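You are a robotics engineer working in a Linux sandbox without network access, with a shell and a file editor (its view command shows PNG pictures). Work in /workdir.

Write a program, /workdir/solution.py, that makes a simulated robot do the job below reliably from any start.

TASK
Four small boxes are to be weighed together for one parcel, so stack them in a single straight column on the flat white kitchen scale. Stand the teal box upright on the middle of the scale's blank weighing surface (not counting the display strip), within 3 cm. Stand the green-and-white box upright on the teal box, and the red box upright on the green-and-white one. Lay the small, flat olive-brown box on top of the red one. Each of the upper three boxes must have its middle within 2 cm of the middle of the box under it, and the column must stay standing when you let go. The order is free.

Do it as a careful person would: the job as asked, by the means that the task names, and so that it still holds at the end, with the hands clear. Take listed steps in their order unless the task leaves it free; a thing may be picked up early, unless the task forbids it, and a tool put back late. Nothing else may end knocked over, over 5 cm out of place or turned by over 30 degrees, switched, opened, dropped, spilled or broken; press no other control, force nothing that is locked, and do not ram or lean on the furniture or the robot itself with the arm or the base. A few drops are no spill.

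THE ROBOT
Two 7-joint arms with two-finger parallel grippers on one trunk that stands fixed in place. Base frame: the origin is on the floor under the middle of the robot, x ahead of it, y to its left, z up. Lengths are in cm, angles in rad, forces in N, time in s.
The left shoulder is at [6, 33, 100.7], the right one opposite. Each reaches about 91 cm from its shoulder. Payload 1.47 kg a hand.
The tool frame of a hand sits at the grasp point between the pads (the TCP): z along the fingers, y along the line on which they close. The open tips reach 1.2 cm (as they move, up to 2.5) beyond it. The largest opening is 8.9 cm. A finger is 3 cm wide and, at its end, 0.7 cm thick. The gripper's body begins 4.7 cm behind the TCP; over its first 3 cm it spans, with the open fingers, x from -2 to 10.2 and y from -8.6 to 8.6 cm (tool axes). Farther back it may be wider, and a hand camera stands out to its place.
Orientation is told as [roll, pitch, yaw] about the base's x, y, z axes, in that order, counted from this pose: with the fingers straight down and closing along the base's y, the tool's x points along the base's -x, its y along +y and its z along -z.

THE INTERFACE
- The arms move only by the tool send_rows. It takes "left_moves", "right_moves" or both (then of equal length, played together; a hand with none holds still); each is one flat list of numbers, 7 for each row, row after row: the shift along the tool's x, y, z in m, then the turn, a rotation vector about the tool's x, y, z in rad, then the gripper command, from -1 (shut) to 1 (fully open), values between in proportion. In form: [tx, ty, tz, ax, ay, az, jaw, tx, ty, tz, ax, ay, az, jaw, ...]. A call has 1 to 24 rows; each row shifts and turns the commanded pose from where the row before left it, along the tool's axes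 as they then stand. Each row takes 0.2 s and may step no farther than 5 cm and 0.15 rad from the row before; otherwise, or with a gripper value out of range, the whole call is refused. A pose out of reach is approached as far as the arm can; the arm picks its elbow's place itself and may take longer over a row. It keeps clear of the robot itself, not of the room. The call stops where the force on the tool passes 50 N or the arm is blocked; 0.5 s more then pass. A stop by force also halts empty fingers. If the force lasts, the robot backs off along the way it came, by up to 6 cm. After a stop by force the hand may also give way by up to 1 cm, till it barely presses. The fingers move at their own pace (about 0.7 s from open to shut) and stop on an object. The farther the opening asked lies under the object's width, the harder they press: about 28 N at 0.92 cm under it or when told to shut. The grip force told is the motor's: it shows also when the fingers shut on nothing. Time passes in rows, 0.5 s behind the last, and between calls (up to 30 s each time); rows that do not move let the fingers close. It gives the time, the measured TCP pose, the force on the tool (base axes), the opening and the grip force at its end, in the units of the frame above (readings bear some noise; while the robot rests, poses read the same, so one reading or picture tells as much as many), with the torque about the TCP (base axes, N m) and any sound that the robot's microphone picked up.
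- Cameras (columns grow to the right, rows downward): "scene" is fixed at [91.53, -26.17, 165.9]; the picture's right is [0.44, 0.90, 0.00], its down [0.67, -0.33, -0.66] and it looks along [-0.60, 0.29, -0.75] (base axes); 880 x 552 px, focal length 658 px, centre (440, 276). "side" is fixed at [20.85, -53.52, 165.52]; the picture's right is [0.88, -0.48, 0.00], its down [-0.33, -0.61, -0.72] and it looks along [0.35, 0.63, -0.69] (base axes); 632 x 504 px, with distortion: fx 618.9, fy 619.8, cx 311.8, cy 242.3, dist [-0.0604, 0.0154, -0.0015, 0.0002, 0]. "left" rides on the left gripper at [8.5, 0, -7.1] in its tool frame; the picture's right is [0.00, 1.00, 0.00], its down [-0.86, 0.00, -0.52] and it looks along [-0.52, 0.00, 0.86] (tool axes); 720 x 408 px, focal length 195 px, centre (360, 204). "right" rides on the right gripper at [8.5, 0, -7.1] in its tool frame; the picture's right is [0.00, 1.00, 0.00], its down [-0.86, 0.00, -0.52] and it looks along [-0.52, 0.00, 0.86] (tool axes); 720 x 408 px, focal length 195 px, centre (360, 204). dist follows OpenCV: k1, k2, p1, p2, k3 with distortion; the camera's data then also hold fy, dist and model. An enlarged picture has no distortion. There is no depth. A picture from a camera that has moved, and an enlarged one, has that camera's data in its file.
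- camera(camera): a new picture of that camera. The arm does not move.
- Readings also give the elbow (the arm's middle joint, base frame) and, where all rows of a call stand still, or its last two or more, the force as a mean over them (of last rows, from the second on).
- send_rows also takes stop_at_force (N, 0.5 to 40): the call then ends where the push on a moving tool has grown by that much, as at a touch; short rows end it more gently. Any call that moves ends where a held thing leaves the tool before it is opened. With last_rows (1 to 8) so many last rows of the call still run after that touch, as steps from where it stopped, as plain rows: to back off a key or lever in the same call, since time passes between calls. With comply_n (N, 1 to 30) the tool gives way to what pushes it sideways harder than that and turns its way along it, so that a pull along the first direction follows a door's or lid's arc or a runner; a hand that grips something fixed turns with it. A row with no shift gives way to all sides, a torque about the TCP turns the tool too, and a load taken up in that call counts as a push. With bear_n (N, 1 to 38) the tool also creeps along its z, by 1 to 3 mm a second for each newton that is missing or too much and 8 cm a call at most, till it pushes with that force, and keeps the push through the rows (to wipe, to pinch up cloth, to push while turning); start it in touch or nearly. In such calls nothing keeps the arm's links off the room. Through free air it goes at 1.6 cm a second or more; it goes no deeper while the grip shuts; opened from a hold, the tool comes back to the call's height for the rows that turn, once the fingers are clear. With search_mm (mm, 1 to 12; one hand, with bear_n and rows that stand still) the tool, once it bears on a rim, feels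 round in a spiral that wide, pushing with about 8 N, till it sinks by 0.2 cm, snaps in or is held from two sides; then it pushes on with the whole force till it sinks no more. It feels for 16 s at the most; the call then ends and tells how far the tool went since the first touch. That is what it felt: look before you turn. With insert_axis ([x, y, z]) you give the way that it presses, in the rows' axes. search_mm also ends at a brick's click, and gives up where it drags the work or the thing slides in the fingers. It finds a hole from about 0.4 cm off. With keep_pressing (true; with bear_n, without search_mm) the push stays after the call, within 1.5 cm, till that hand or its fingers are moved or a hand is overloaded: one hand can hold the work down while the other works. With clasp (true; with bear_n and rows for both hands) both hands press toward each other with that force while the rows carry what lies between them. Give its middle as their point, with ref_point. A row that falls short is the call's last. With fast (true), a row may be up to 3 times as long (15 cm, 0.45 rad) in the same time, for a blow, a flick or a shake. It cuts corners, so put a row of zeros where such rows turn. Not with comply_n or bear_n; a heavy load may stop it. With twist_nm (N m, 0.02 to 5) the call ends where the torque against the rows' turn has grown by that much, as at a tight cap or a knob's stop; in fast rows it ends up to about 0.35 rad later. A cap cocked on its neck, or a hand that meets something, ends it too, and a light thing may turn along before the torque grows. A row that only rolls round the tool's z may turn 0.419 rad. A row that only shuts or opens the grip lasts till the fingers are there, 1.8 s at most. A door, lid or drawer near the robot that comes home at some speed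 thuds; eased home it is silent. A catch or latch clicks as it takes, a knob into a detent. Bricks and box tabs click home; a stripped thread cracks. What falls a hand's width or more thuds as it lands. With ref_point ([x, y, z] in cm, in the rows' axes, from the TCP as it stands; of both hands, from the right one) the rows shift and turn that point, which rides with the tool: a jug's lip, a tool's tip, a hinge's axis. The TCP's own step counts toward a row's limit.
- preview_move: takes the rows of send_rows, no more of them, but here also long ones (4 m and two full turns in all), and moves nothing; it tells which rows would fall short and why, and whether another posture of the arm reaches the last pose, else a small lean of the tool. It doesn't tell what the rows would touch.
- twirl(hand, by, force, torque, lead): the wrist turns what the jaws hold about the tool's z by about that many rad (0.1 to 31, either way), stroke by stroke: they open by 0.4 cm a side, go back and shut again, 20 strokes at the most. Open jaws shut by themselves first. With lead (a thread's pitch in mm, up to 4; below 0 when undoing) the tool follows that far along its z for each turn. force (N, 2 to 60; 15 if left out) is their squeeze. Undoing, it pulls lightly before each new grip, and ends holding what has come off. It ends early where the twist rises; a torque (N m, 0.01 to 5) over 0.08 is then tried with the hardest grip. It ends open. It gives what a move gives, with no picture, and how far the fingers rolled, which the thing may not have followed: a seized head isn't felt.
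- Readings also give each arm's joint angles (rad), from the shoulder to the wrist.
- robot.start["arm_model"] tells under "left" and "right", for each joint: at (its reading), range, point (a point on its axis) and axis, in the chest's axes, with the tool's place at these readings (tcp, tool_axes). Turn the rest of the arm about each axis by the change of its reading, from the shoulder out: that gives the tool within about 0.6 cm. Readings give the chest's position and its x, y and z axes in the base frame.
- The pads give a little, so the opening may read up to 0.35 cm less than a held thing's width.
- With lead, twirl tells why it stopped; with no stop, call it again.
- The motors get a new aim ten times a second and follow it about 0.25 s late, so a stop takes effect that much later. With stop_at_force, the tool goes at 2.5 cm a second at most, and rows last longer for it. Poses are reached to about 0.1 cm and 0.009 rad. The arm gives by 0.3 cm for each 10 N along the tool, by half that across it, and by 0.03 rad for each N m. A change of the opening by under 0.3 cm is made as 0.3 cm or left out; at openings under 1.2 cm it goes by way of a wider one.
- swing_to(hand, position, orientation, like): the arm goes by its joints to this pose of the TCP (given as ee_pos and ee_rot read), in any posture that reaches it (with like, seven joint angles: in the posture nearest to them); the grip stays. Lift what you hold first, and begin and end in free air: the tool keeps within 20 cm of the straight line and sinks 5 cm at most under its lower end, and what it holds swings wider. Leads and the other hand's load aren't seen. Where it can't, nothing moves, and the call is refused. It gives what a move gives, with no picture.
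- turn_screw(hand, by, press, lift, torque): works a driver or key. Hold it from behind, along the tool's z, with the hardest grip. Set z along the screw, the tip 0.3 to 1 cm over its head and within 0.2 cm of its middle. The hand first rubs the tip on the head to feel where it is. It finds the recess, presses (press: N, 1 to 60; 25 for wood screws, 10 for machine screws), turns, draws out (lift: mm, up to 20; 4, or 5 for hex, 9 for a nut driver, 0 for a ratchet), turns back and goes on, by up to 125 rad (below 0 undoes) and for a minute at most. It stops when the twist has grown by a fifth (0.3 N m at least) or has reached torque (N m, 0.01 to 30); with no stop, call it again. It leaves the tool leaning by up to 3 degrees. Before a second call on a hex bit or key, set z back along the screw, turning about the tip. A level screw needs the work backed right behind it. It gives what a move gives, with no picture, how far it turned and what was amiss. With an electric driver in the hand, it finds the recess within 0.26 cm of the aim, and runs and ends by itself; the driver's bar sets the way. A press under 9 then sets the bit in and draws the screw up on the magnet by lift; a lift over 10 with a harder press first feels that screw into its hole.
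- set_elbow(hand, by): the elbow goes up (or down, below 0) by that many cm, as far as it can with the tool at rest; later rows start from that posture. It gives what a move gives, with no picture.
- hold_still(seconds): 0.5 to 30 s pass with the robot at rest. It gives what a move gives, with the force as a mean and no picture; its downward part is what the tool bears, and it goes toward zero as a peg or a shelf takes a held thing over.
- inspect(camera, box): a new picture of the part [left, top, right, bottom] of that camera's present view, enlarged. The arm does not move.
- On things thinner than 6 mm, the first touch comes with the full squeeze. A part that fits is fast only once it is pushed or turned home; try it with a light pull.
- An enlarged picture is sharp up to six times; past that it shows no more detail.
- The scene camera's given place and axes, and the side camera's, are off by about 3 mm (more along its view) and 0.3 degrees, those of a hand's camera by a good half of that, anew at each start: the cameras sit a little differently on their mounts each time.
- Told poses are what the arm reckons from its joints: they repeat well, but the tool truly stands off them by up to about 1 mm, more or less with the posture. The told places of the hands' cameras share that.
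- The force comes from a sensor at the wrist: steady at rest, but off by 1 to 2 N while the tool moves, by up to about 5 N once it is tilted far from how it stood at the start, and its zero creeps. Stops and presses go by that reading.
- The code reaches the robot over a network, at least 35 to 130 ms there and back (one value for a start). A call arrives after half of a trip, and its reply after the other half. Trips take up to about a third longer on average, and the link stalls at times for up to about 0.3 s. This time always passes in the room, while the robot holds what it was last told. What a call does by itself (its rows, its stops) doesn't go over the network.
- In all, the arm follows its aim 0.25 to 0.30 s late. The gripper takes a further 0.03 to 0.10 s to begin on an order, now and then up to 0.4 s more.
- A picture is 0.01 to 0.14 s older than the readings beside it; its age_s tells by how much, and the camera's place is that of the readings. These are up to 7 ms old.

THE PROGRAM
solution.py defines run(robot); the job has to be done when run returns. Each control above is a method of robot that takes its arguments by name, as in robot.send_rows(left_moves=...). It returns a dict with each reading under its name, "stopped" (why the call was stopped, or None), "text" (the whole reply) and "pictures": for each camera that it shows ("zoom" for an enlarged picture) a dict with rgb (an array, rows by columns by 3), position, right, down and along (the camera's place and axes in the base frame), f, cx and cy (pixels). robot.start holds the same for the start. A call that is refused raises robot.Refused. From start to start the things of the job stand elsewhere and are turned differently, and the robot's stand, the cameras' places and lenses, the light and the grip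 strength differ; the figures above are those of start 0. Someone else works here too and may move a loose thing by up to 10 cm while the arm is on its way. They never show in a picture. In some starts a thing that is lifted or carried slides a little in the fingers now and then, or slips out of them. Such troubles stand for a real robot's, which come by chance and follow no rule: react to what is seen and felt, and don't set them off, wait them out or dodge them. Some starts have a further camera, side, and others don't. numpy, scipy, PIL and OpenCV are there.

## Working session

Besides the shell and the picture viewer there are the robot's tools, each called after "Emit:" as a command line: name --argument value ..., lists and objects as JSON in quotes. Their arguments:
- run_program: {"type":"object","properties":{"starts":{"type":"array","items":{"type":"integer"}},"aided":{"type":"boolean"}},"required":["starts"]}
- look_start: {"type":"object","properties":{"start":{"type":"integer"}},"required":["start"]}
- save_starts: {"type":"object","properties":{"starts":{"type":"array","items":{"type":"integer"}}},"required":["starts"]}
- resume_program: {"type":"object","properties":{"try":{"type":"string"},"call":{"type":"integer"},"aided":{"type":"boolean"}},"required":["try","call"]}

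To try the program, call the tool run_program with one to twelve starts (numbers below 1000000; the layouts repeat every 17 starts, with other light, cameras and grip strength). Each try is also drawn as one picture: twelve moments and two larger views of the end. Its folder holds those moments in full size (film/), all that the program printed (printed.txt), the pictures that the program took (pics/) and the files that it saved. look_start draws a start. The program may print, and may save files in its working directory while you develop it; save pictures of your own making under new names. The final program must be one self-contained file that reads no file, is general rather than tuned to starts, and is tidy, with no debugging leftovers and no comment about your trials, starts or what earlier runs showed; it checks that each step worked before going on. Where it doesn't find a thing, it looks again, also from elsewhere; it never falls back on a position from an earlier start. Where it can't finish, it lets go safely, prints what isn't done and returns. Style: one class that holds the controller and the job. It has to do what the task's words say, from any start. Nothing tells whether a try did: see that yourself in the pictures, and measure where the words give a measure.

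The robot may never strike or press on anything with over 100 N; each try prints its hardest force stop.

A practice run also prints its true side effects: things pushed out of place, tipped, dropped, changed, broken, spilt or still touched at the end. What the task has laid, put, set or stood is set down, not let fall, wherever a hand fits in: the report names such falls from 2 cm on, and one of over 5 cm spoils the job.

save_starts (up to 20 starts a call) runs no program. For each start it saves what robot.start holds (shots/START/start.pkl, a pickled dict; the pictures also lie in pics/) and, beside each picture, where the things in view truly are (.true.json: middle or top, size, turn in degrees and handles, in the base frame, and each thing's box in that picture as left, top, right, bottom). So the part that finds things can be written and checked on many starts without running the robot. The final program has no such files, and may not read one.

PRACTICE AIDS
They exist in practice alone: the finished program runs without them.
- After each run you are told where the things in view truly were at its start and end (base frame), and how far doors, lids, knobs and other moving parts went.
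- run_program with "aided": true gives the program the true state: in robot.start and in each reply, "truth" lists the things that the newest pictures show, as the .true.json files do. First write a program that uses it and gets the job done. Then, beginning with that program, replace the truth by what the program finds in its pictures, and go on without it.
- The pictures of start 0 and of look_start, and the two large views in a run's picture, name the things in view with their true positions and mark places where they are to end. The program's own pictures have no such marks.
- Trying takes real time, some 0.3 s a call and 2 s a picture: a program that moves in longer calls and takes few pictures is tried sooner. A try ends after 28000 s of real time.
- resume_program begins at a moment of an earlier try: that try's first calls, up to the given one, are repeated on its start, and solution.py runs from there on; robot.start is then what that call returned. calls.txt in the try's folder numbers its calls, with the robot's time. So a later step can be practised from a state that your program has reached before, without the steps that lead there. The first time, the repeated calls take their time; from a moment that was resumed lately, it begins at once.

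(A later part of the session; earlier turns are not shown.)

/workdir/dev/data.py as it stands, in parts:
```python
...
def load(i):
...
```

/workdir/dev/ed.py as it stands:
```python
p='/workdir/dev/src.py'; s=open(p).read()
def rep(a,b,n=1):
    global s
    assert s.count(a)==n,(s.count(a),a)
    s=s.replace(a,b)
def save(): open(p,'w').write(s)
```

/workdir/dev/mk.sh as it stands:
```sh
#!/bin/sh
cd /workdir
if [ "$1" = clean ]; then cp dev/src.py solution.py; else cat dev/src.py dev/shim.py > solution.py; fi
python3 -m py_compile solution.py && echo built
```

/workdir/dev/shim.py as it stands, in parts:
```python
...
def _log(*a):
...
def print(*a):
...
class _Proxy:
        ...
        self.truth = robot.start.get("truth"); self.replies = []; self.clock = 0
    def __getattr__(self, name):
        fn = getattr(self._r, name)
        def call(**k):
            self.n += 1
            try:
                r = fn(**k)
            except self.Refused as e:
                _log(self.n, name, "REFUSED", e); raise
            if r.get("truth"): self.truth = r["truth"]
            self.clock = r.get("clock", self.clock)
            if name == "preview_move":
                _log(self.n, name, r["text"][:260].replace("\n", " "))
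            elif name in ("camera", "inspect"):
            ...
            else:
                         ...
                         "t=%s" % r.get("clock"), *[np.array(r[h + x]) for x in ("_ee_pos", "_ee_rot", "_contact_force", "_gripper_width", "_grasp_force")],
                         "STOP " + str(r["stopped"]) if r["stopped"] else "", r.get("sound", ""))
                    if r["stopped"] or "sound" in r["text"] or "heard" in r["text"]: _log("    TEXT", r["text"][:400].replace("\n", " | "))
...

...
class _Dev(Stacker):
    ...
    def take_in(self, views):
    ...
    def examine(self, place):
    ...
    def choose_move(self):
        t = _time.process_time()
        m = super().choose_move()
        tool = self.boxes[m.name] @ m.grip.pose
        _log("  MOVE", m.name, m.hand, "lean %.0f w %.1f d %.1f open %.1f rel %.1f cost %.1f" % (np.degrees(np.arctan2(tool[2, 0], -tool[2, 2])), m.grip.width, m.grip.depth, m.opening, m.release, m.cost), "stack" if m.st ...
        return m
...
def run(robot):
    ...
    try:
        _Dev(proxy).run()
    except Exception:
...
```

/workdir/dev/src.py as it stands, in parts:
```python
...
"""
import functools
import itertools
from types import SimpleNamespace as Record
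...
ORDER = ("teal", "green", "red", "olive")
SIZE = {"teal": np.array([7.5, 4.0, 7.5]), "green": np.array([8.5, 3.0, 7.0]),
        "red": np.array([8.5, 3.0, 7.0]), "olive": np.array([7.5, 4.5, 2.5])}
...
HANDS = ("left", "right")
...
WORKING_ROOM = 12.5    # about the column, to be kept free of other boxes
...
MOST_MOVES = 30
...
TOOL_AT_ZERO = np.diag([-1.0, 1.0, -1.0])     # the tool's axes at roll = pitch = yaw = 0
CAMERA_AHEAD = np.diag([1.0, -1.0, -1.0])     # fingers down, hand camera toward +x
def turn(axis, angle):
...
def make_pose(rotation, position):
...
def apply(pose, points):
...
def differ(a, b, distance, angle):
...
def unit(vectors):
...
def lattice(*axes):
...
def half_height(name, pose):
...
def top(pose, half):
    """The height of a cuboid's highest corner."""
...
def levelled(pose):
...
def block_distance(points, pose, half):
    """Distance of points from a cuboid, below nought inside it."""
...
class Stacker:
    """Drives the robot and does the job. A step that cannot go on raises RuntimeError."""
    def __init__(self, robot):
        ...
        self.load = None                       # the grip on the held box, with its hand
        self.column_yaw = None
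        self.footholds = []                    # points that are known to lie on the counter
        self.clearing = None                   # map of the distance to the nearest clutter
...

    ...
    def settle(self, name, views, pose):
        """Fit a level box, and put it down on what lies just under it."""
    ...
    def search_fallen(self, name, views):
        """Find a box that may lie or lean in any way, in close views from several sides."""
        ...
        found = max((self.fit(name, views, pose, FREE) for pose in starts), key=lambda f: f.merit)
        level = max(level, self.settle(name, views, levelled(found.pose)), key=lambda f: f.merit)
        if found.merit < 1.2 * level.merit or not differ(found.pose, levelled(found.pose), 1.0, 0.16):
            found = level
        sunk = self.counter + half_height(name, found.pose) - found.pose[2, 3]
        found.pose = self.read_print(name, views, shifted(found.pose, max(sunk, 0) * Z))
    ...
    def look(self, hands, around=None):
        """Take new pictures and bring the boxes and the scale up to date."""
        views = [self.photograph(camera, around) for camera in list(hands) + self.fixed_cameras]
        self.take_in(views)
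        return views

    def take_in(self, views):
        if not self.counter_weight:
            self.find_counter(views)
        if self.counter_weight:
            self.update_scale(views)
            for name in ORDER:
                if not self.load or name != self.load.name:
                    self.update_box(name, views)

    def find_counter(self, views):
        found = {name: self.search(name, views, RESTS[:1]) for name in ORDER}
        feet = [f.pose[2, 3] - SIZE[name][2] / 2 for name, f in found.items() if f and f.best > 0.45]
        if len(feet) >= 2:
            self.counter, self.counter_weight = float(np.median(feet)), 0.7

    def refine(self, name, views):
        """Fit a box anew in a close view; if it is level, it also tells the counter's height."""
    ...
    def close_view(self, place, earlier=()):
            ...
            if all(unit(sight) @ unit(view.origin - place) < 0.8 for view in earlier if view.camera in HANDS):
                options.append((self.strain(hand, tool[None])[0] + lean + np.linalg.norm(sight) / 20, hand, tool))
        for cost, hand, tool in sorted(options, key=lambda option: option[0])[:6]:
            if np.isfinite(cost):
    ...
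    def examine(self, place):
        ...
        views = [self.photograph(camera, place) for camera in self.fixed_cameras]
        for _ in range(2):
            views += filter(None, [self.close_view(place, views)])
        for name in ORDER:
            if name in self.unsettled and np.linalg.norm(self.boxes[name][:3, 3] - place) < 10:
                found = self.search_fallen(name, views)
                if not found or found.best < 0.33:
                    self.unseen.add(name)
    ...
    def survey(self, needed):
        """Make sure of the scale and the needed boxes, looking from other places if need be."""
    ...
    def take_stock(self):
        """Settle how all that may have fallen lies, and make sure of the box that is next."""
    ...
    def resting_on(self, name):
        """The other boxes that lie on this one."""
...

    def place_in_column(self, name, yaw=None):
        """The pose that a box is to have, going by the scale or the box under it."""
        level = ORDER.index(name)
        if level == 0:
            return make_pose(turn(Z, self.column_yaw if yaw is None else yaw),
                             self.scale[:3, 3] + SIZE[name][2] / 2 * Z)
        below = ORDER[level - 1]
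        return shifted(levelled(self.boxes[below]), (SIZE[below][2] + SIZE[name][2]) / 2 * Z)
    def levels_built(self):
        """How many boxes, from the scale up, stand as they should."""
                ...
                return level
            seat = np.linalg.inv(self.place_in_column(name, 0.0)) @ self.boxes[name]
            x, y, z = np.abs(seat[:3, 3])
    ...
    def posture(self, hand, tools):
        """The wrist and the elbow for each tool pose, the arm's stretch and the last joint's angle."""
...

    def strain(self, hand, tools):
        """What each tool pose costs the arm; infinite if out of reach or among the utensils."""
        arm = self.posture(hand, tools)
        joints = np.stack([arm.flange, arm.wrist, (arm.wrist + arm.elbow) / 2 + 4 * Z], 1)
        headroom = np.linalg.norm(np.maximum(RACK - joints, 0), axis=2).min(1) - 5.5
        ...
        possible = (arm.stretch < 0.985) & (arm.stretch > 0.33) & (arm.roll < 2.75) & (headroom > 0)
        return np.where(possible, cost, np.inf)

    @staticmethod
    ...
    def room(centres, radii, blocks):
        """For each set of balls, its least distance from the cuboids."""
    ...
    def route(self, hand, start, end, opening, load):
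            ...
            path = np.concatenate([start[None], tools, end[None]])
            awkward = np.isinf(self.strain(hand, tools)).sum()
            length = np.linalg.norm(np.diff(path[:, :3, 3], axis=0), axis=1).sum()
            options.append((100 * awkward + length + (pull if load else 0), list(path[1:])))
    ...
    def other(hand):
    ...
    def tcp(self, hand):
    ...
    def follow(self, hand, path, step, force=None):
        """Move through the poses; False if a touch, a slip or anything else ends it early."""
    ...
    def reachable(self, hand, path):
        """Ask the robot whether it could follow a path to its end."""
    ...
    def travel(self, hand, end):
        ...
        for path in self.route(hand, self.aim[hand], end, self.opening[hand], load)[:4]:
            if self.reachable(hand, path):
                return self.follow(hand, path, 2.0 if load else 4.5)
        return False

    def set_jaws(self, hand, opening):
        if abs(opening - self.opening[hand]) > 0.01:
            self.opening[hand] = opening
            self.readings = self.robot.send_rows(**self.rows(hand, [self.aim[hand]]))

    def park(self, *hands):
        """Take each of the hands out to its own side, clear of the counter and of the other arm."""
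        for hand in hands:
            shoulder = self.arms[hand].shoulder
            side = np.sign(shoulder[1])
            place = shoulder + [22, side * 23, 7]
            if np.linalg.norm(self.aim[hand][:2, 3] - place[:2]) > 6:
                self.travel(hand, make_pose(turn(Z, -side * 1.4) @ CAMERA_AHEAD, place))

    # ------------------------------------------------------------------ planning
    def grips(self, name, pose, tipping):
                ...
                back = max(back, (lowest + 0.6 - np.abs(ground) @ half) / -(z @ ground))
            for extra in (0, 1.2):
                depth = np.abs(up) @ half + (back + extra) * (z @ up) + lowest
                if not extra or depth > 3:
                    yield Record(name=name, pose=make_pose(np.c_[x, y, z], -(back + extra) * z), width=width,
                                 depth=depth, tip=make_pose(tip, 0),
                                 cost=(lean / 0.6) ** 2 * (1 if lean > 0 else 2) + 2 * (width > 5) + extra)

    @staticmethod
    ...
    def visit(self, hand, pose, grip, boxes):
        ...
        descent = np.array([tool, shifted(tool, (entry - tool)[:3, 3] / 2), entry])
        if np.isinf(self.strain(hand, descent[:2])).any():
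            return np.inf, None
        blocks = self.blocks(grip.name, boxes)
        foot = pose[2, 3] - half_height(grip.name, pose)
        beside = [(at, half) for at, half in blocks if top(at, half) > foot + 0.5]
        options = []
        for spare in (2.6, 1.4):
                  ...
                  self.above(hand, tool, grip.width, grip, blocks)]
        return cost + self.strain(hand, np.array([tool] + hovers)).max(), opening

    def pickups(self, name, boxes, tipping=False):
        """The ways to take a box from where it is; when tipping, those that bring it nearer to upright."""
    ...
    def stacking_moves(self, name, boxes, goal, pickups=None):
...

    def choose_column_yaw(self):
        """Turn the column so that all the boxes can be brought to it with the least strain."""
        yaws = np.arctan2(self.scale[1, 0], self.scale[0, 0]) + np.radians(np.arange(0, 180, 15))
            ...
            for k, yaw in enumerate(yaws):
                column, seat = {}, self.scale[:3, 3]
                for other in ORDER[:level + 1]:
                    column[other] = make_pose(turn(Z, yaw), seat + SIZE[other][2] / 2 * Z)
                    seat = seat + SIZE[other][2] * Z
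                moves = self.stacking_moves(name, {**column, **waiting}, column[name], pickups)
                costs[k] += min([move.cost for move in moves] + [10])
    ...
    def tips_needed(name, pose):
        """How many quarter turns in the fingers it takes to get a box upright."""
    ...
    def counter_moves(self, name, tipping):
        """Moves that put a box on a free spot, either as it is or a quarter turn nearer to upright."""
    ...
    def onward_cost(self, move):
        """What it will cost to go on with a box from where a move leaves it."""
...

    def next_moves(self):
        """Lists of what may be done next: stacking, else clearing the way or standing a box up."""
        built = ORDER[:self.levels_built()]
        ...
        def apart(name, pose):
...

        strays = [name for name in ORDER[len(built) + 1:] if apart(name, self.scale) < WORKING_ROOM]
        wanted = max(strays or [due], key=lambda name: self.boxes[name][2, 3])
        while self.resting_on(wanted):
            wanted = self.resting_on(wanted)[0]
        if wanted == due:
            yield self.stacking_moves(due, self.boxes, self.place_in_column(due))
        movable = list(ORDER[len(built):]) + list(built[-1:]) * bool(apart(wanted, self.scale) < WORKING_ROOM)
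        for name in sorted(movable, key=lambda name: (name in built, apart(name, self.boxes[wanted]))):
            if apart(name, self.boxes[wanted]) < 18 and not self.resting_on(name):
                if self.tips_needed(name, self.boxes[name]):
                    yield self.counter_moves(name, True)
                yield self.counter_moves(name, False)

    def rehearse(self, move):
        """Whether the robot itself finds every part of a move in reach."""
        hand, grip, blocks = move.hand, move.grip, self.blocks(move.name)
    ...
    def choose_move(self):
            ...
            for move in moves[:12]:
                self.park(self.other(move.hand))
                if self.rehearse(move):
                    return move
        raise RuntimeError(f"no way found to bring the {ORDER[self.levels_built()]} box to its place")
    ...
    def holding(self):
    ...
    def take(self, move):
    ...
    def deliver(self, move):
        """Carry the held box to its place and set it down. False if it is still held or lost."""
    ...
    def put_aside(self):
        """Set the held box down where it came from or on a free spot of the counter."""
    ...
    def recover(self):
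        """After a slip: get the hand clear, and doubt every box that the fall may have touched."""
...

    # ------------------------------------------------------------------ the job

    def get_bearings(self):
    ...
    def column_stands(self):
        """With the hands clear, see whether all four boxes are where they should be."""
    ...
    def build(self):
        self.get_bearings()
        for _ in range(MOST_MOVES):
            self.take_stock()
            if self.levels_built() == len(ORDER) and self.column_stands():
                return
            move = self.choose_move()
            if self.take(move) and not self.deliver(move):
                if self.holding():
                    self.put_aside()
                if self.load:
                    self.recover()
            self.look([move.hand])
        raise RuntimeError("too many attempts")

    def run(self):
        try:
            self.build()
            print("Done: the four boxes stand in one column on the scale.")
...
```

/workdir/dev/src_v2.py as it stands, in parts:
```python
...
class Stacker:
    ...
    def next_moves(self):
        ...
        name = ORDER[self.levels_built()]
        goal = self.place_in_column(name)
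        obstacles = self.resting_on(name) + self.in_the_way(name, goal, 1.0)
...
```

View /workdir/dev/m1.png

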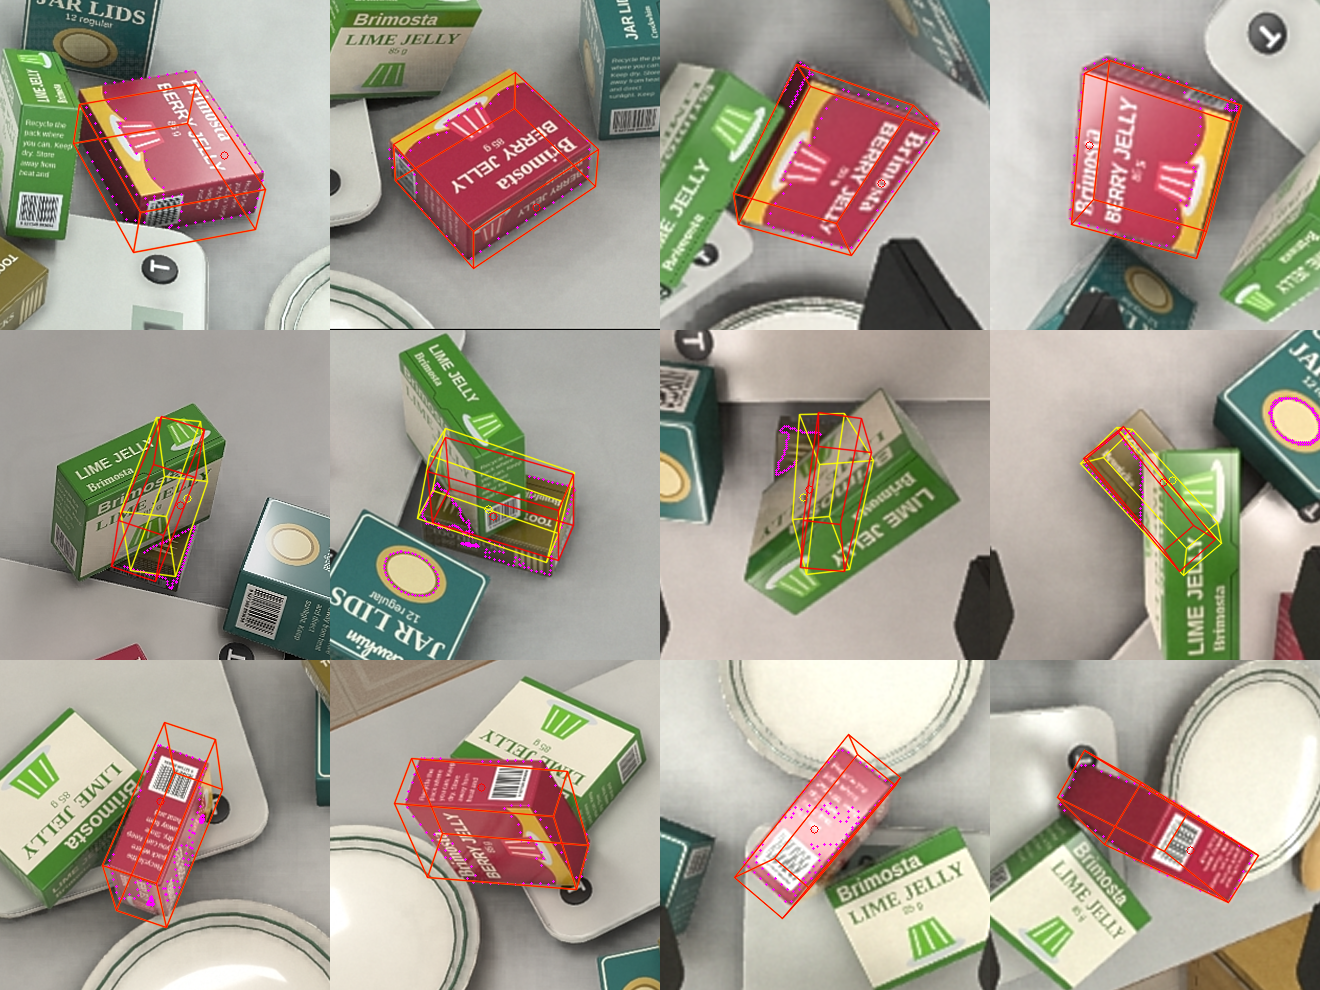

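```bash
cd /workdir; python3 - <<'E'
import sys; sys.path.insert(0,'dev')
from ed import *
rep('''        level = max(level, self.settle(name, views, levelled(found.pose)), key=lambda f: f.merit)
        if found.merit < 1.2 * level.merit or not differ(found.pose, levelled(found.pose), 1.0, 0.16):
            found = level
''','''        snapped = self.settle(name, views, levelled(found.pose))
        if found.merit < 1.2 * max(level.merit, snapped.merit):
            found = max(level, snapped, key=lambda f: f.merit)
        elif not differ(found.pose, levelled(found.pose), 1.0, 0.16):
            found = snapped
''')
rep('''        for name in ORDER:
            if name in self.unsettled and np.linalg.norm(self.boxes[name][:3, 3] - place) < 10:
                found = self.search_fallen(name, views)
                if not found or found.best < 0.33:
                    self.unseen.add(name)
                    continue
                self.boxes[name] = found.pose
                self.unseen.discard(name)
                if np.linalg.norm(found.pose[:3, 3] - place) < 10:
                    self.unsettled.discard(name)
''','''        self.take_in(views)
        for name in ORDER:
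            if name in self.unsettled and np.linalg.norm(self.boxes[name][:3, 3] - place) < 10:
                found = self.search_fallen(name, views)
                if found.best > 0.33:
                    self.boxes[name] = found.pose
                    self.unseen.discard(name)
                if name not in self.unseen and np.linalg.norm(self.boxes[name][:3, 3] - place) < 10:
                    self.unsettled.discard(name)
''')
rep('''        for _ in range(2):
            for name in ORDER:
                if name in self.unsettled:
                    self.examine(self.boxes[name][:3, 3])
            self.survey(ORDER[self.levels_built():][:1])
''','''        for _ in range(2 * len(ORDER)):
            if self.unsettled:
                self.examine(self.boxes[max(self.unsettled, key=ORDER.index)][:3, 3])
            self.survey(self.unsettled.union(ORDER[self.levels_built():][:1]))
            if not self.unsettled:
                return
''')
rep('''    def strain(self, hand, tools):
        """What each tool pose costs the arm; infinite if out of reach or among the utensils."""
        arm = self.posture(hand, tools)
''','''    def forearm_room(self, hand, arm, blocks):
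        """For each posture, how far the forearm stays from the column wherever the robot puts the elbow."""
        tall = [block for block in blocks if top(*block) > self.counter + 12]
        if not tall:
            return np.inf
        shoulder = self.arms[hand].shoulder
        line = unit(arm.flange - shoulder)
        root = arm.elbow + 7 * unit(np.cross(line, np.cross(Z, line)))
        points = np.array([arm.wrist + share * (root - arm.wrist) - shoulder for share in (0, 0.25, 0.5, 0.75)])
        along = (points * line).sum(-1, keepdims=True) * line
        swung = [shoulder + along + np.cos(swivel) * (points - along) + np.sin(swivel) * np.cross(line, points)
                 for swivel in np.linspace(-1.2, 1.2, 5)]
        return self.room(np.concatenate(swung).transpose(1, 0, 2), np.tile([9.5, 10, 9, 8], 5), tall)

    def strain(self, hand, tools, blocks):
        """What each tool pose costs the arm; infinite if out of reach or too near the utensils or the column."""
        arm = self.posture(hand, tools)
''')
rep('''        return np.where(possible, cost, np.inf)
''','''        return np.where(possible & (self.forearm_room(hand, arm, blocks) > 0), cost, np.inf)
''')
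rep('''                options.append((self.strain(hand, tool[None])[0] + lean + np.linalg.norm(sight) / 20, hand, tool))
''','''                strain = self.strain(hand, tool[None], self.blocks())[0]
                options.append((strain + lean + np.linalg.norm(sight) / 20, hand, tool))
''')
rep('''            awkward = np.isinf(self.strain(hand, tools)).sum()
''','''            awkward = np.isinf(self.strain(hand, tools, self.blocks())).sum()
''')
rep('''        if np.isinf(self.strain(hand, descent[:2])).any():
            return np.inf, None
        blocks = self.blocks(grip.name, boxes)
''','''        blocks = self.blocks(grip.name, boxes)
        if np.isinf(self.strain(hand, descent[:2], blocks)).any():
            return np.inf, None
''')
rep('''self.strain(hand, np.array([tool] + hovers)).max()''','''self.strain(hand, np.array([tool] + hovers), blocks).max()''')
rep('''            if self.reachable(hand, path):
                return self.follow(hand, path, 2.0 if load else 4.5)
        return False
''','''            if self.reachable(hand, path):
                arrived = self.follow(hand, path, 2.0 if load else 4.5)
                sag = self.posture(hand, end[None]).elbow[0, 2] - self.readings[hand + "_elbow"][2]
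                if arrived and sag > 5:
                    self.readings = self.robot.set_elbow(hand=hand, by=float(sag))
                return arrived
        return False
''')
rep('''    def park(self, *hands):
        """Take each of the hands out to its own side, clear of the counter and of the other arm."""
        for hand in hands:
            shoulder = self.arms[hand].shoulder
            side = np.sign(shoulder[1])
            place = shoulder + [22, side * 23, 7]
            if np.linalg.norm(self.aim[hand][:2, 3] - place[:2]) > 6:
                self.travel(hand, make_pose(turn(Z, -side * 1.4) @ CAMERA_AHEAD, place))
''','''    def wound_up(self, hand):
        """Whether the shoulder has turned so far round that it has little freedom left."""
        return abs(self.readings[hand + "_joint angles"][0]) > 2.0

    def unwind(self, hand):
        like = [0.0, 0.0, 0.0, *map(float, self.readings[hand + "_joint angles"][3:])]
        with contextlib.suppress(self.robot.Refused):
            self.readings = self.robot.swing_to(hand=hand, position=list(self.readings[hand + "_ee_pos"]),
                                                orientation=list(self.readings[hand + "_ee_rot"]), like=like)
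            self.aim[hand] = self.tcp(hand)

    def park(self, *hands):
        """Take each of the hands out to its own side, clear of the boxes and of the other arm."""
        for hand in hands:
            shoulder = self.arms[hand].shoulder
            side = np.sign(shoulder[1])
            berth = make_pose(turn(Z, -side * 0.6) @ CAMERA_AHEAD, shoulder + [26, side * 39, 5])
            if differ(self.aim[hand], berth, 6, 1) and self.travel(hand, berth) and self.wound_up(hand):
                self.unwind(hand)
''')
rep('''import functools
''','''import contextlib
import functools
''')
rep('''                self.park(self.other(move.hand))
                if self.rehearse(move):
''','''                self.park(*[hand for hand in HANDS if hand != move.hand or self.wound_up(hand)])
                if self.rehearse(move):
''')
save()
p='dev/shim.py'; s=open(p).read()
s=s.replace('''"STOP " + str(r["stopped"]) if r["stopped"] else "", r.get("sound", ""))''','''"q%s sag%.0f" % (np.round(r[h + "_joint angles"][:3], 1), self.sag(h, r)), "STOP " + str(r["stopped"]) if r["stopped"] else "", r.get("sound", ""))''')
s=s.replace('''    def __getattr__(self, name):''','''    def sag(self, h, r):
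        T = make_pose(Rotation.from_euler("xyz", r[h + "_ee_rot"]).as_matrix() @ TOOL_AT_ZERO, r[h + "_ee_pos"])
        return self.o.posture(h, T[None]).elbow[0, 2] - r[h + "_elbow"][2]
    def __getattr__(self, name):''')
s=s.replace('''        _Dev(proxy).run()''','''        proxy.o = _Dev(proxy); proxy.o.run()''')
open(p,'w').write(s)
E
(python3 dev/t_plan.py 0 1 2 3 4 5 6 7 8 > dev/o1.txt 2>&1 &  python3 dev/t_plan.py 9 10 11 12 13 14 15 16 > dev/o2.txt 2>&1; wait); cat dev/o1.txt dev/o2.txt | cut -c1-190
```

```text
0 near 16 yaw 0 r0 w4.0 d4.9 o6.6 c0.0(71) | r32 w3.0 d5.1 o5.6 c0.9(12) | r12 w3.0 d3.7 o5.6 c1.8(16) | l40 w4.5 d1.9 o7.1 c2.3(10) 2.3 8.3 1.1
1 near 23 yaw 150 r12 w4.0 d4.9 o6.6 c0.6(98) | l24 w3.0 d5.0 o5.6 c0.9(10) | l32 w3.0 d5.1 o5.6 c1.1(6) | l32 w4.5 d1.9 o7.1 c2.7(6) 2.1 6.0 1.0
2 near 19 yaw 151 r0 w4.0 d4.9 o6.6 c1.0(97) | l32 w3.0 d5.1 o5.6 c1.2(12) | l32 w3.0 d5.1 o5.6 c1.2(6) | r24 w4.5 d1.9 o5.9 c1.1(12) 2.3 6.2 1.1
3 near 22 yaw 0 r12 w4.0 d4.9 o6.6 c0.1(51) | r32 w3.0 d5.1 o5.6 c1.6(8) | r40 w3.0 d5.1 o5.6 c1.9(4) | r24 w4.5 d1.9 o7.1 c0.5(9) 2.2 4.5 0.8
4 near 16 yaw 134 r0 w4.0 d4.9 o6.6 c0.0(122) | l12 w3.0 d4.9 o5.6 c0.3(17) | l24 w3.0 d5.0 o5.6 c1.7(8) | l24 w4.5 d1.9 o7.1 c2.5(7) 2.4 8.3 1.2
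5 near 17 yaw 135 r0 w4.0 d4.9 o6.6 c0.3(77) | l32 w3.0 d5.1 o5.6 c1.0(17) | l32 w3.0 d5.1 o5.6 c1.1(6) | l32 w4.5 d1.9 o7.1 c1.6(7) 2.4 6.0 1.6
6 near 19 yaw -1 r24 w7.5 d5.1 o8.9 c2.5(40) | r12 w3.0 d4.9 o5.6 c0.1(22) | r24 w3.0 d5.0 o5.6 c1.6(8) | l40 w4.5 d1.9 o7.1 c2.2(10) 2.2 6.3 0.9
7 near 19 yaw 0 r0 w4.0 d4.9 o6.6 c0.0(108) | r12 w3.0 d4.9 o5.6 c0.3(20) | r32 w3.0 d5.1 o5.6 c1.5(6) | l40 w4.5 d1.9 o7.1 c2.3(9) 2.2 8.4 1.2
8 near 16 yaw 134 r0 w4.0 d4.9 o6.6 c1.0(78) | r12 w3.0 d4.9 o5.6 c0.2(41) | l40 w3.0 d5.1 o5.6 c1.4(6) | r12 w4.5 d1.9 o7.1 c1.5(11) 2.2 6.8 1.2
9 near 13 yaw 0 r0 w4.0 d4.9 o6.6 c0.3(86) | r24 w3.0 d5.0 o5.6 c1.0(14) | r32 w3.0 d5.1 o5.6 c1.4(8) | r32 w4.5 d1.9 o7.1 c0.9(17) 2.6 8.7 1.1
10 near 18 yaw 0 l24 w4.0 d5.1 o6.6 c1.5(6) | l24 w3.0 d5.0 o5.6 c1.3(8) | l32 w3.0 d5.1 o5.6 c0.9(6) | l32 w4.5 d1.9 o7.1 c1.0(12) 2.2 3.3 0.5
11 near 15 yaw -1 r0 w4.0 d4.9 o6.6 c1.0(128) | r12 w3.0 d4.9 o5.6 c0.1(46) | r32 w3.0 d5.1 o5.6 c0.9(11) | l40 w4.5 d1.9 o7.1 c1.7(11) 2.3 10.2 1.4
12 near 17 yaw -1 r0 w4.0 d4.9 o6.6 c0.0(111) | r12 w3.0 d4.9 o5.6 c0.1(30) | r12 w3.0 d4.9 o5.6 c0.3(15) | r12 w4.5 d1.9 o7.1 c2.1(17) 2.2 10.3 1.5
13 near 17 yaw 150 r12 w4.0 d4.9 o6.6 c0.1(71) | l40 w3.0 d5.1 o5.6 c2.2(2) | l32 w3.0 d5.1 o4.4 c1.8(6) | r24 w4.5 d1.9 o5.9 c1.1(14) 2.1 4.8 0.9
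14 near 19 yaw -1 r0 w4.0 d4.9 o6.6 c1.0(108) | r0 w3.0 d5.0 o5.6 c0.0(24) | r32 w3.0 d5.1 o5.6 c1.4(6) | r12 w4.5 d1.9 o7.1 c1.9(22) 2.5 9.6 1.3
15 near 13 yaw 0 r0 w4.0 d4.9 o6.6 c1.0(54) | r12 w3.0 d4.9 o5.6 c0.4(18) | r32 w3.0 d5.1 o5.6 c1.1(6) | r12 w4.5 d1.9 o7.1 c1.9(18) 2.5 6.6 1.1
16 near 16 yaw 1 r0 w4.0 d4.9 o6.6 c0.0(102) | r0 w3.0 d5.0 o5.6 c0.0(41) | r32 w3.0 d5.1 o5.6 c1.4(9) | r12 w4.5 d1.9 o7.1 c2.0(19) 2.5 8.9 1.4
```

```bash
cd /workdir; python3 - <<'E'
import sys; sys.path.insert(0,'dev')
from ed import *
rep('''        if wanted == due:
            yield self.stacking_moves(due, self.boxes, self.place_in_column(due))
        movable = list(ORDER[len(built):]) + list(built[-1:]) * bool(apart(wanted, self.scale) < WORKING_ROOM)
        for name in sorted(movable, key=lambda name: (name in built, apart(name, self.boxes[wanted]))):
            if apart(name, self.boxes[wanted]) < 18 and not self.resting_on(name):
                if self.tips_needed(name, self.boxes[name]):
                    yield self.counter_moves(name, True)
                yield self.counter_moves(name, False)
''','''        if wanted == due:
            yield self.stacking_moves(due, self.boxes, self.place_in_column(due))
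        yield self.counter_moves(wanted, True)
        yield [move for move in self.counter_moves(wanted, False) if wanted != due or self.onward_cost(move) < 20]
        neighbours = [name for name in ORDER[len(built):] if name != wanted and apart(name, self.boxes[wanted]) < 12]
        neighbours.sort(key=lambda name: apart(name, self.boxes[wanted]))
        for name in neighbours + list(built[-1:] if apart(wanted, self.scale) < WORKING_ROOM else ()):
            if not self.resting_on(name):
                yield self.counter_moves(name, True)
                yield self.counter_moves(name, False)
''')
save()
E
cat > dev/t_sim.py <<'E'
import sys,time; sys.path.insert(0,'/workdir/dev')
import data
from src import *
import src
np.set_printoptions(precision=1,suppress=True,linewidth=200)
ATT={'up':np.eye(3),'down':turn(X,np.pi),'end':turn(Y,np.pi/2),'flat':turn(X,np.pi/2)}
_c={}
def base(i):
    if i not in _c:
        s,tr=data.load(i); o=Stacker(Record(start=s)); o.get_bearings(); o.choose_column_yaw(); _c[i]=(o,dict(o.boxes),o.column_yaw)
    o,b,y=_c[i]; o.boxes=dict(b); o.column_yaw=y; o.dropped=set(); return o
def make(seed):
    r=np.random.default_rng(seed); o=base(seed//10%17); k=int(r.integers(0,4)); desc=''
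    low=k if r.random()<0.7 else int(r.integers(0,k+1))
    for n in ORDER[:low]: o.boxes[n]=o.place_in_column(n)
    home={n:o.boxes[n] for n in ORDER}
    for n in ORDER[low:k+1]: del o.boxes[n]
    for n in ORDER[low:k+1]:
        a=r.choice(list(ATT),p=[.55,.2,.03,.22] if n=='olive' else [.2,.03,.07,.7])
        while True:
            c=o.scale[:2,3] if low<k or r.random()<0.6 else (o.scale[:2,3]+(home[n][:2,3]-o.scale[:2,3])*r.random())
            p=make_pose(turn(Z,r.uniform(0,6.28))@ATT[a],[*(c+r.normal(0,8,2)),0]); p[2,3]=o.counter+half_height(n,p)
            pts=apply(p,lattice(*[np.linspace(-.5,.5,6)]*3)*SIZE[n]); sc=o.blocks(boxes={})[0]
            if block_distance(np.r_[p[:2,3],sc[0][2,3]],*sc)<0: p[2,3]+=1.8; pts[:,2]+=1.8
            elif block_distance(pts,*sc).min()<0: continue
            if min([block_distance(pts,q,SIZE[m]/2).min() for m,q in o.boxes.items()]+[9])<0.1: continue
            if p[0,3]<o.scale[0,3]-13 or p[1,3]<o.scale[1,3]-15 or p[0,3]>o.scale[0,3]+17: continue
            break
        o.boxes[n]=p; o.dropped.add(n); desc+=f' {n}:{a}{p[:2,3]-o.scale[:2,3]}'
    return o,f'{seed} sc{o.scale[:2,3].round()} built{low}{desc}'
def sim(o):
    log=[]
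    for _ in range(16):
        if o.levels_built()==4: return True,log
        if o.levels_built()==0: o.choose_column_yaw()
        m=next((ms[0] for ms in o.next_moves() if ms),None)
        if m is None: return False,log+['STUCK']
        tip=not np.allclose(m.grip.tip,np.eye(4))
        log.append(m.name[0]+m.hand[0].upper()+('S' if m.stacking else 't' if tip else 'c')); o.boxes[m.name]=m.goal; o.dropped.discard(m.name)
    return False,log+['LOOP']
if __name__=='__main__':
    seeds=range(int(sys.argv[1]),int(sys.argv[2])) if len(sys.argv)==3 else map(int,sys.argv[2:]); ok=n=0
    for seed in seeds:
        o,d=make(seed); t=time.time(); good,log=sim(o); ok+=good; n+=1
        print('ok  ' if good else 'FAIL',d,' '.join(log),f'{time.time()-t:.0f}s',flush=True)
    print(ok,'of',n)
E
(timeout 560 python3 dev/t_sim.py 0 60 > dev/o1.txt 2>&1 &  timeout 560 python3 dev/t_sim.py 80 140 > dev/o2.txt 2>&1; wait); grep -c ok dev/o1.txt dev/o2.txt; cat dev/o1.txt dev/o2.txt | grep -v "^ok" | cut -c1-200;  cat dev/o1.txt dev/o2.txt | grep "^ok" | head -20 | cut -c1-200
```

```text
dev/o1.txt:46
dev/o2.txt:37
FAIL 96 sc[ 50. -19.] built2 red:flat[-3.3 13.2] olive:up[-4.  -6.6] oRc STUCK 5s
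FAIL 109 sc[50. -9.] built1 green:flat[11.8 -3.1] red:flat[ -2.5 -13.1] gRt gLt gLS STUCK 9s
ok   0 sc[ 50. -19.] built3 olive:up[-5.6 15.6] oRS 0s
ok   1 sc[ 50. -19.] built1 green:up[-0.9 13.2] gRS rRS oLS 1s
ok   2 sc[ 50. -19.] built3 olive:flat[ 9.2 -2.6] rRc oRc rRS oLt oRS 13s
ok   3 sc[ 50. -19.] built3 olive:flat[-5.3 -8.4] oLc oLt oRS 9s
ok   4 sc[ 50. -19.] built2 red:flat[ 8.8 -2.6] gRc rRc gRS rRt rLt rRS oLS 20s
ok   5 sc[ 50. -19.] built2 red:flat[11.6  4.5] rRc rLt rRt rRS oLS 11s
ok   6 sc[ 50. -19.] built1 green:flat[-1.1  8.1] gLt gRt gRS rRS oLS 9s
ok   7 sc[ 50. -19.] built2 red:flat[-3.6 -7.9] olive:up[-0.2  5.6] oLc rRt rLt rRS oRS 12s
ok   8 sc[ 50. -19.] built0 teal:flat[7.1 7.7] green:flat[-5.2  4.9] red:end[  2.1 -13.1] gRt tLt tRS gLt gRS rRt rRS oLS 36s
ok   9 sc[ 50. -19.] built1 green:flat[11.3 21.6] gRt gLt gRS rRS oLS 8s
ok   10 sc[55. -9.] built3 olive:flat[1.  6.7] oLt oRS 5s
ok   11 sc[55. -9.] built0 teal:flat[-4.2  4.6] tRt tRS gLS rLS oLS 20s
ok   12 sc[55. -9.] built0 teal:up[-0.2  4. ] green:up[-7.3 14.2] red:flat[-2.8 -4. ] rRt tRS gRS rLt rRS oLS 19s
ok   13 sc[55. -9.] built3 olive:flat[ 3.1 14.6] oLc oLt oRS 7s
ok   14 sc[55. -9.] built0 teal:flat[-6.  17.4] tLt tLS gLS rLS oLS 23s
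ok   15 sc[55. -9.] built2 red:flat[-4.8 16.8] olive:down[11.1  4.3] oLt rLt rRt rRS oLt oRS 17s
ok   16 sc[55. -9.] built2 red:up[  7.9 -12.1] rRS oLS 0s
ok   17 sc[55. -9.] built2 red:flat[ 6.9 34.9] rLt rLt rRS oLS 10s
ok   18 sc[55. -9.] built1 green:end[ 4.6 12.9] red:up[8.5 4.1] olive:flat[-3.5 14.9] rLc gRc gLt gLS rLS oLt oRS 23s
ok   19 sc[55. -9.] built1 green:end[  5.4 -11.6] red:flat[9.5 2.1] rRc gRc gLt gLS rLt rLt rRS oLS 20s
```

```bash
cd /workdir; python3 - <<'E'
import sys; sys.path.insert(0,'dev')
from ed import *
rep('''        strays = [name for name in ORDER[len(built) + 1:] if apart(name, self.scale) < WORKING_ROOM]
''','''        def crowding(name):
            """Whether a box is too near the column; one that has to be stood up takes more room."""
            return apart(name, self.scale) < WORKING_ROOM + 6 * bool(self.tips_needed(name, self.boxes[name]))

        strays = list(filter(crowding, ORDER[len(built) + 1:]))
''')
rep('''list(built[-1:] if apart(wanted, self.scale) < WORKING_ROOM else ())''','''list(built[-1:] if crowding(wanted) else ())''')
save()
E
python3 dev/t_sim.py x 96 109 ; cat > dev/t_grid.py <<'E'
from t_sim import *
i=int(sys.argv[1]); name=sys.argv[2]
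for dx in range(-12,19,6):
    row=''
    for dy in range(-15,25,5):
        bad=0
        for yw in (0,0.8,1.57,2.4):
            o=base(i); k=ORDER.index(name)
            for n in ORDER[:k]: o.boxes[n]=o.place_in_column(n)
            p=make_pose(turn(Z,yw),o.scale[:3,3]+[dx,dy,0]); p[2,3]=o.counter+SIZE[name][2]/2
            sc=o.blocks(boxes={})[0]
            if block_distance(np.r_[p[:2,3],sc[0][2,3]],*sc)<1: p[2,3]+=1.8
            o.boxes[name]=p
            if np.hypot(dx,dy)<WORKING_ROOM: bad=-1; break
            bad+=not o.pickups(name,o.boxes)
        row+=' .' if bad<0 else f' {bad}'
    print(dx,row)
E
cd dev; (python3 t_grid.py 1 olive > o1.txt & python3 t_grid.py 0 olive > o2.txt; wait); paste o1.txt o2.txt;  (python3 t_grid.py 1 red > o1.txt & python3 t_grid.py 0 red > o2.txt; wait); paste o1.txt o2.txt
```

```text
FAIL 96 sc[ 50. -19.] built2 red:flat[-3.3 13.2] olive:up[-4.  -6.6] oRc gRc tRc STUCK 21s
FAIL 109 sc[50. -9.] built1 green:flat[11.8 -3.1] red:flat[ -2.5 -13.1] tLc gRt STUCK 19s
0 of 2
-12  0 0 0 . 0 0 0 0	-12  0 0 0 . 0 0 0 0
-6  0 . . . . . 0 0	-6  0 . . . . . 0 0
0  0 . . . . . 0 0	0  0 . . . . . 0 0
6  0 . . . . . 0 0	6  0 . . . . . 0 0
12  0 2 1 . 0 2 0 0	12  0 4 2 . 1 2 0 0
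18  0 0 1 3 2 0 0 0	18  0 3 4 2 2 0 0 0
-12  0 0 0 . 0 0 0 0	-12  0 0 0 . 0 0 0 0
-6  0 . . . . . 0 0	-6  0 . . . . . 0 0
0  0 . . . . . 0 0	0  0 . . . . . 0 0
6  0 . . . . . 0 0	6  0 . . . . . 0 0
12  0 0 0 . 0 0 0 0	12  0 0 0 . 0 0 0 0
18  1 0 1 1 1 2 2 0	18  0 0 0 0 0 0 0 0
```

```bash
cd /workdir; python3 - <<'E'
import sys; sys.path.insert(0,'dev')
from ed import *
rep('''        def crowding(name):
            """Whether a box is too near the column; one that has to be stood up takes more room."""
            return apart(name, self.scale) < WORKING_ROOM + 6 * bool(self.tips_needed(name, self.boxes[name]))

        strays = list(filter(crowding, ORDER[len(built) + 1:]))
''','''        strays = list(filter(self.crowds_column, ORDER[len(built) + 1:]))
''')
rep('''list(built[-1:] if crowding(wanted) else ())''','''list(built[-1:] if self.crowds_column(wanted) else ())''')
rep('''    def next_moves(self):
''','''    def crowds_column(self, name):
        """Whether a box is too near the column, or the column would bar the way to it when its turn comes."""
        alone = {name: self.boxes[name]}
        distance = np.linalg.norm(self.boxes[name][:2, 3] - self.scale[:2, 3])
        if not WORKING_ROOM < distance < 2 * WORKING_ROOM:
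            return distance < 2 * WORKING_ROOM
        return bool(self.pickups(name, alone)) and not self.pickups(name, {**self.column(name), **alone})

    def next_moves(self):
''')
rep('''                column, seat = {}, self.scale[:3, 3]
                for other in ORDER[:level + 1]:
                    column[other] = make_pose(turn(Z, yaw), seat + SIZE[other][2] / 2 * Z)
                    seat = seat + SIZE[other][2] * Z
''','''                column = self.column(name, yaw)
''')
rep('''    def choose_column_yaw(self):
''','''    def column(self, last, yaw):
        """The poses of the boxes, up to the one named, in a perfect column that is turned so far."""
        poses, seat = {}, self.scale[:3, 3]
        for name in ORDER[:ORDER.index(last) + 1]:
            poses[name] = make_pose(turn(Z, yaw), seat + SIZE[name][2] / 2 * Z)
            seat = seat + SIZE[name][2] * Z
        return poses

    def choose_column_yaw(self):
''')
rep('''        return bool(self.pickups(name, alone)) and not self.pickups(name, {**self.column(name), **alone})
''','''        hemmed_in = {**self.column(name, self.column_yaw), **alone}
        return bool(self.pickups(name, alone)) and not self.pickups(name, hemmed_in)
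''')
rep('''            for extra in (0, 1.2):
                depth = np.abs(up) @ half + (back + extra) * (z @ up) + lowest
                if not extra or depth > 3:
                    yield Record(name=name, pose=make_pose(np.c_[x, y, z], -(back + extra) * z), width=width,
                                 depth=depth, tip=make_pose(tip, 0),
                                 cost=(lean / 0.6) ** 2 * (1 if lean > 0 else 2) + 2 * (width > 5) + extra)
''','''            for extra in (0, 1.4):
                depth = np.abs(up) @ half + (back + extra) * (z @ up) + lowest
                cost = (lean / 0.6) ** 2 * (1 if lean > 0 else 2) + 2 * (width > 5) + extra * (1 if depth > 3 else 5)
                if not extra or depth > (3 if lean else 0.9):
                    yield Record(name=name, pose=make_pose(np.c_[x, y, z], -(back + extra) * z), width=width,
                                 depth=depth, tip=make_pose(tip, 0), cost=cost)
''')
rep('''    def place_in_column(self, name, yaw=None):
        """The pose that a box is to have, going by the scale or the box under it."""
        level = ORDER.index(name)
        if level == 0:
            return make_pose(turn(Z, self.column_yaw if yaw is None else yaw),
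                             self.scale[:3, 3] + SIZE[name][2] / 2 * Z)
''','''    def place_in_column(self, name):
        """The pose that a box is to have, going by the scale or the box under it."""
        level = ORDER.index(name)
        if level == 0:
            return self.column(name, self.column_yaw)[name]
''')
rep('''self.place_in_column(name, 0.0)''','''self.place_in_column(name)''')
rep('''        self.column_yaw = None
''','''        self.column_yaw = 0.0
''')
save()
E
python3 dev/t_sim.py x 96 109 ; (timeout 520 python3 dev/t_sim.py 140 200 > dev/o1.txt 2>&1 &  timeout 520 python3 dev/t_sim.py 46 80 > dev/o2.txt 2>&1; wait); grep -c ok dev/o1.txt dev/o2.txt; cat dev/o1.txt dev/o2.txt | grep -v "^ok" | cut -c1-200
```

```text
ok   96 sc[ 50. -19.] built2 red:flat[-3.3 13.2] olive:up[-4.  -6.6] oRc rRc rLt rLt rRS oRS 17s
ok   109 sc[50. -9.] built1 green:flat[11.8 -3.1] red:flat[ -2.5 -13.1] gRt gLt gLS rRc rLt rLt rLS oLS 18s
2 of 2
dev/o1.txt:30
dev/o2.txt:31
```

```bash
cd /workdir; python3 - <<'E'
import sys; sys.path.insert(0,'dev')
from ed import *
rep('''                if self.rehearse(move):
                    return move
        raise RuntimeError(f"no way found to bring the {ORDER[self.levels_built()]} box to its place")
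''','''                if self.rehearse(move):
                    return move
        return None
''')
rep('''        self.get_bearings()
        for _ in range(MOST_MOVES):
            self.take_stock()
            if self.levels_built() == len(ORDER) and self.column_stands():
                return
            move = self.choose_move()
            if self.take(move) and not self.deliver(move):
                if self.holding():
                    self.put_aside()
                if self.load:
                    self.recover()
            self.look([move.hand])
        raise RuntimeError("too many attempts")
''','''        self.get_bearings()
        dead_ends = 0
        for _ in range(MOST_MOVES):
            self.take_stock()
            if self.levels_built() == len(ORDER) and self.column_stands():
                return
            move = self.choose_move()
            if move:
                self.carry_out(move)
                continue
            dead_ends += 1
            if dead_ends > 2:
                raise RuntimeError(f"no way found to bring the {ORDER[self.levels_built()]} box to its place")
            print("No way to go on as things were last seen; taking a closer look.")
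            self.unsettled.update(ORDER[self.levels_built():])
        raise RuntimeError("too many attempts")
''')
rep('''    # ------------------------------------------------------------------ the job
''','''    def carry_out(self, move):
        if self.take(move) and not self.deliver(move):
            if self.holding():
                self.put_aside()
            if self.load:
                self.recover()
        self.look([move.hand])

    # ------------------------------------------------------------------ the job
''')
save()
p='dev/shim.py'; s=open(p).read()
s=s.replace('''        m = super().choose_move()
''','''        m = super().choose_move()
        if m is None: _log("  MOVE none"); return m
''')
open(p,'w').write(s)
E
sh dev/mk.sh
```

```text
built
```

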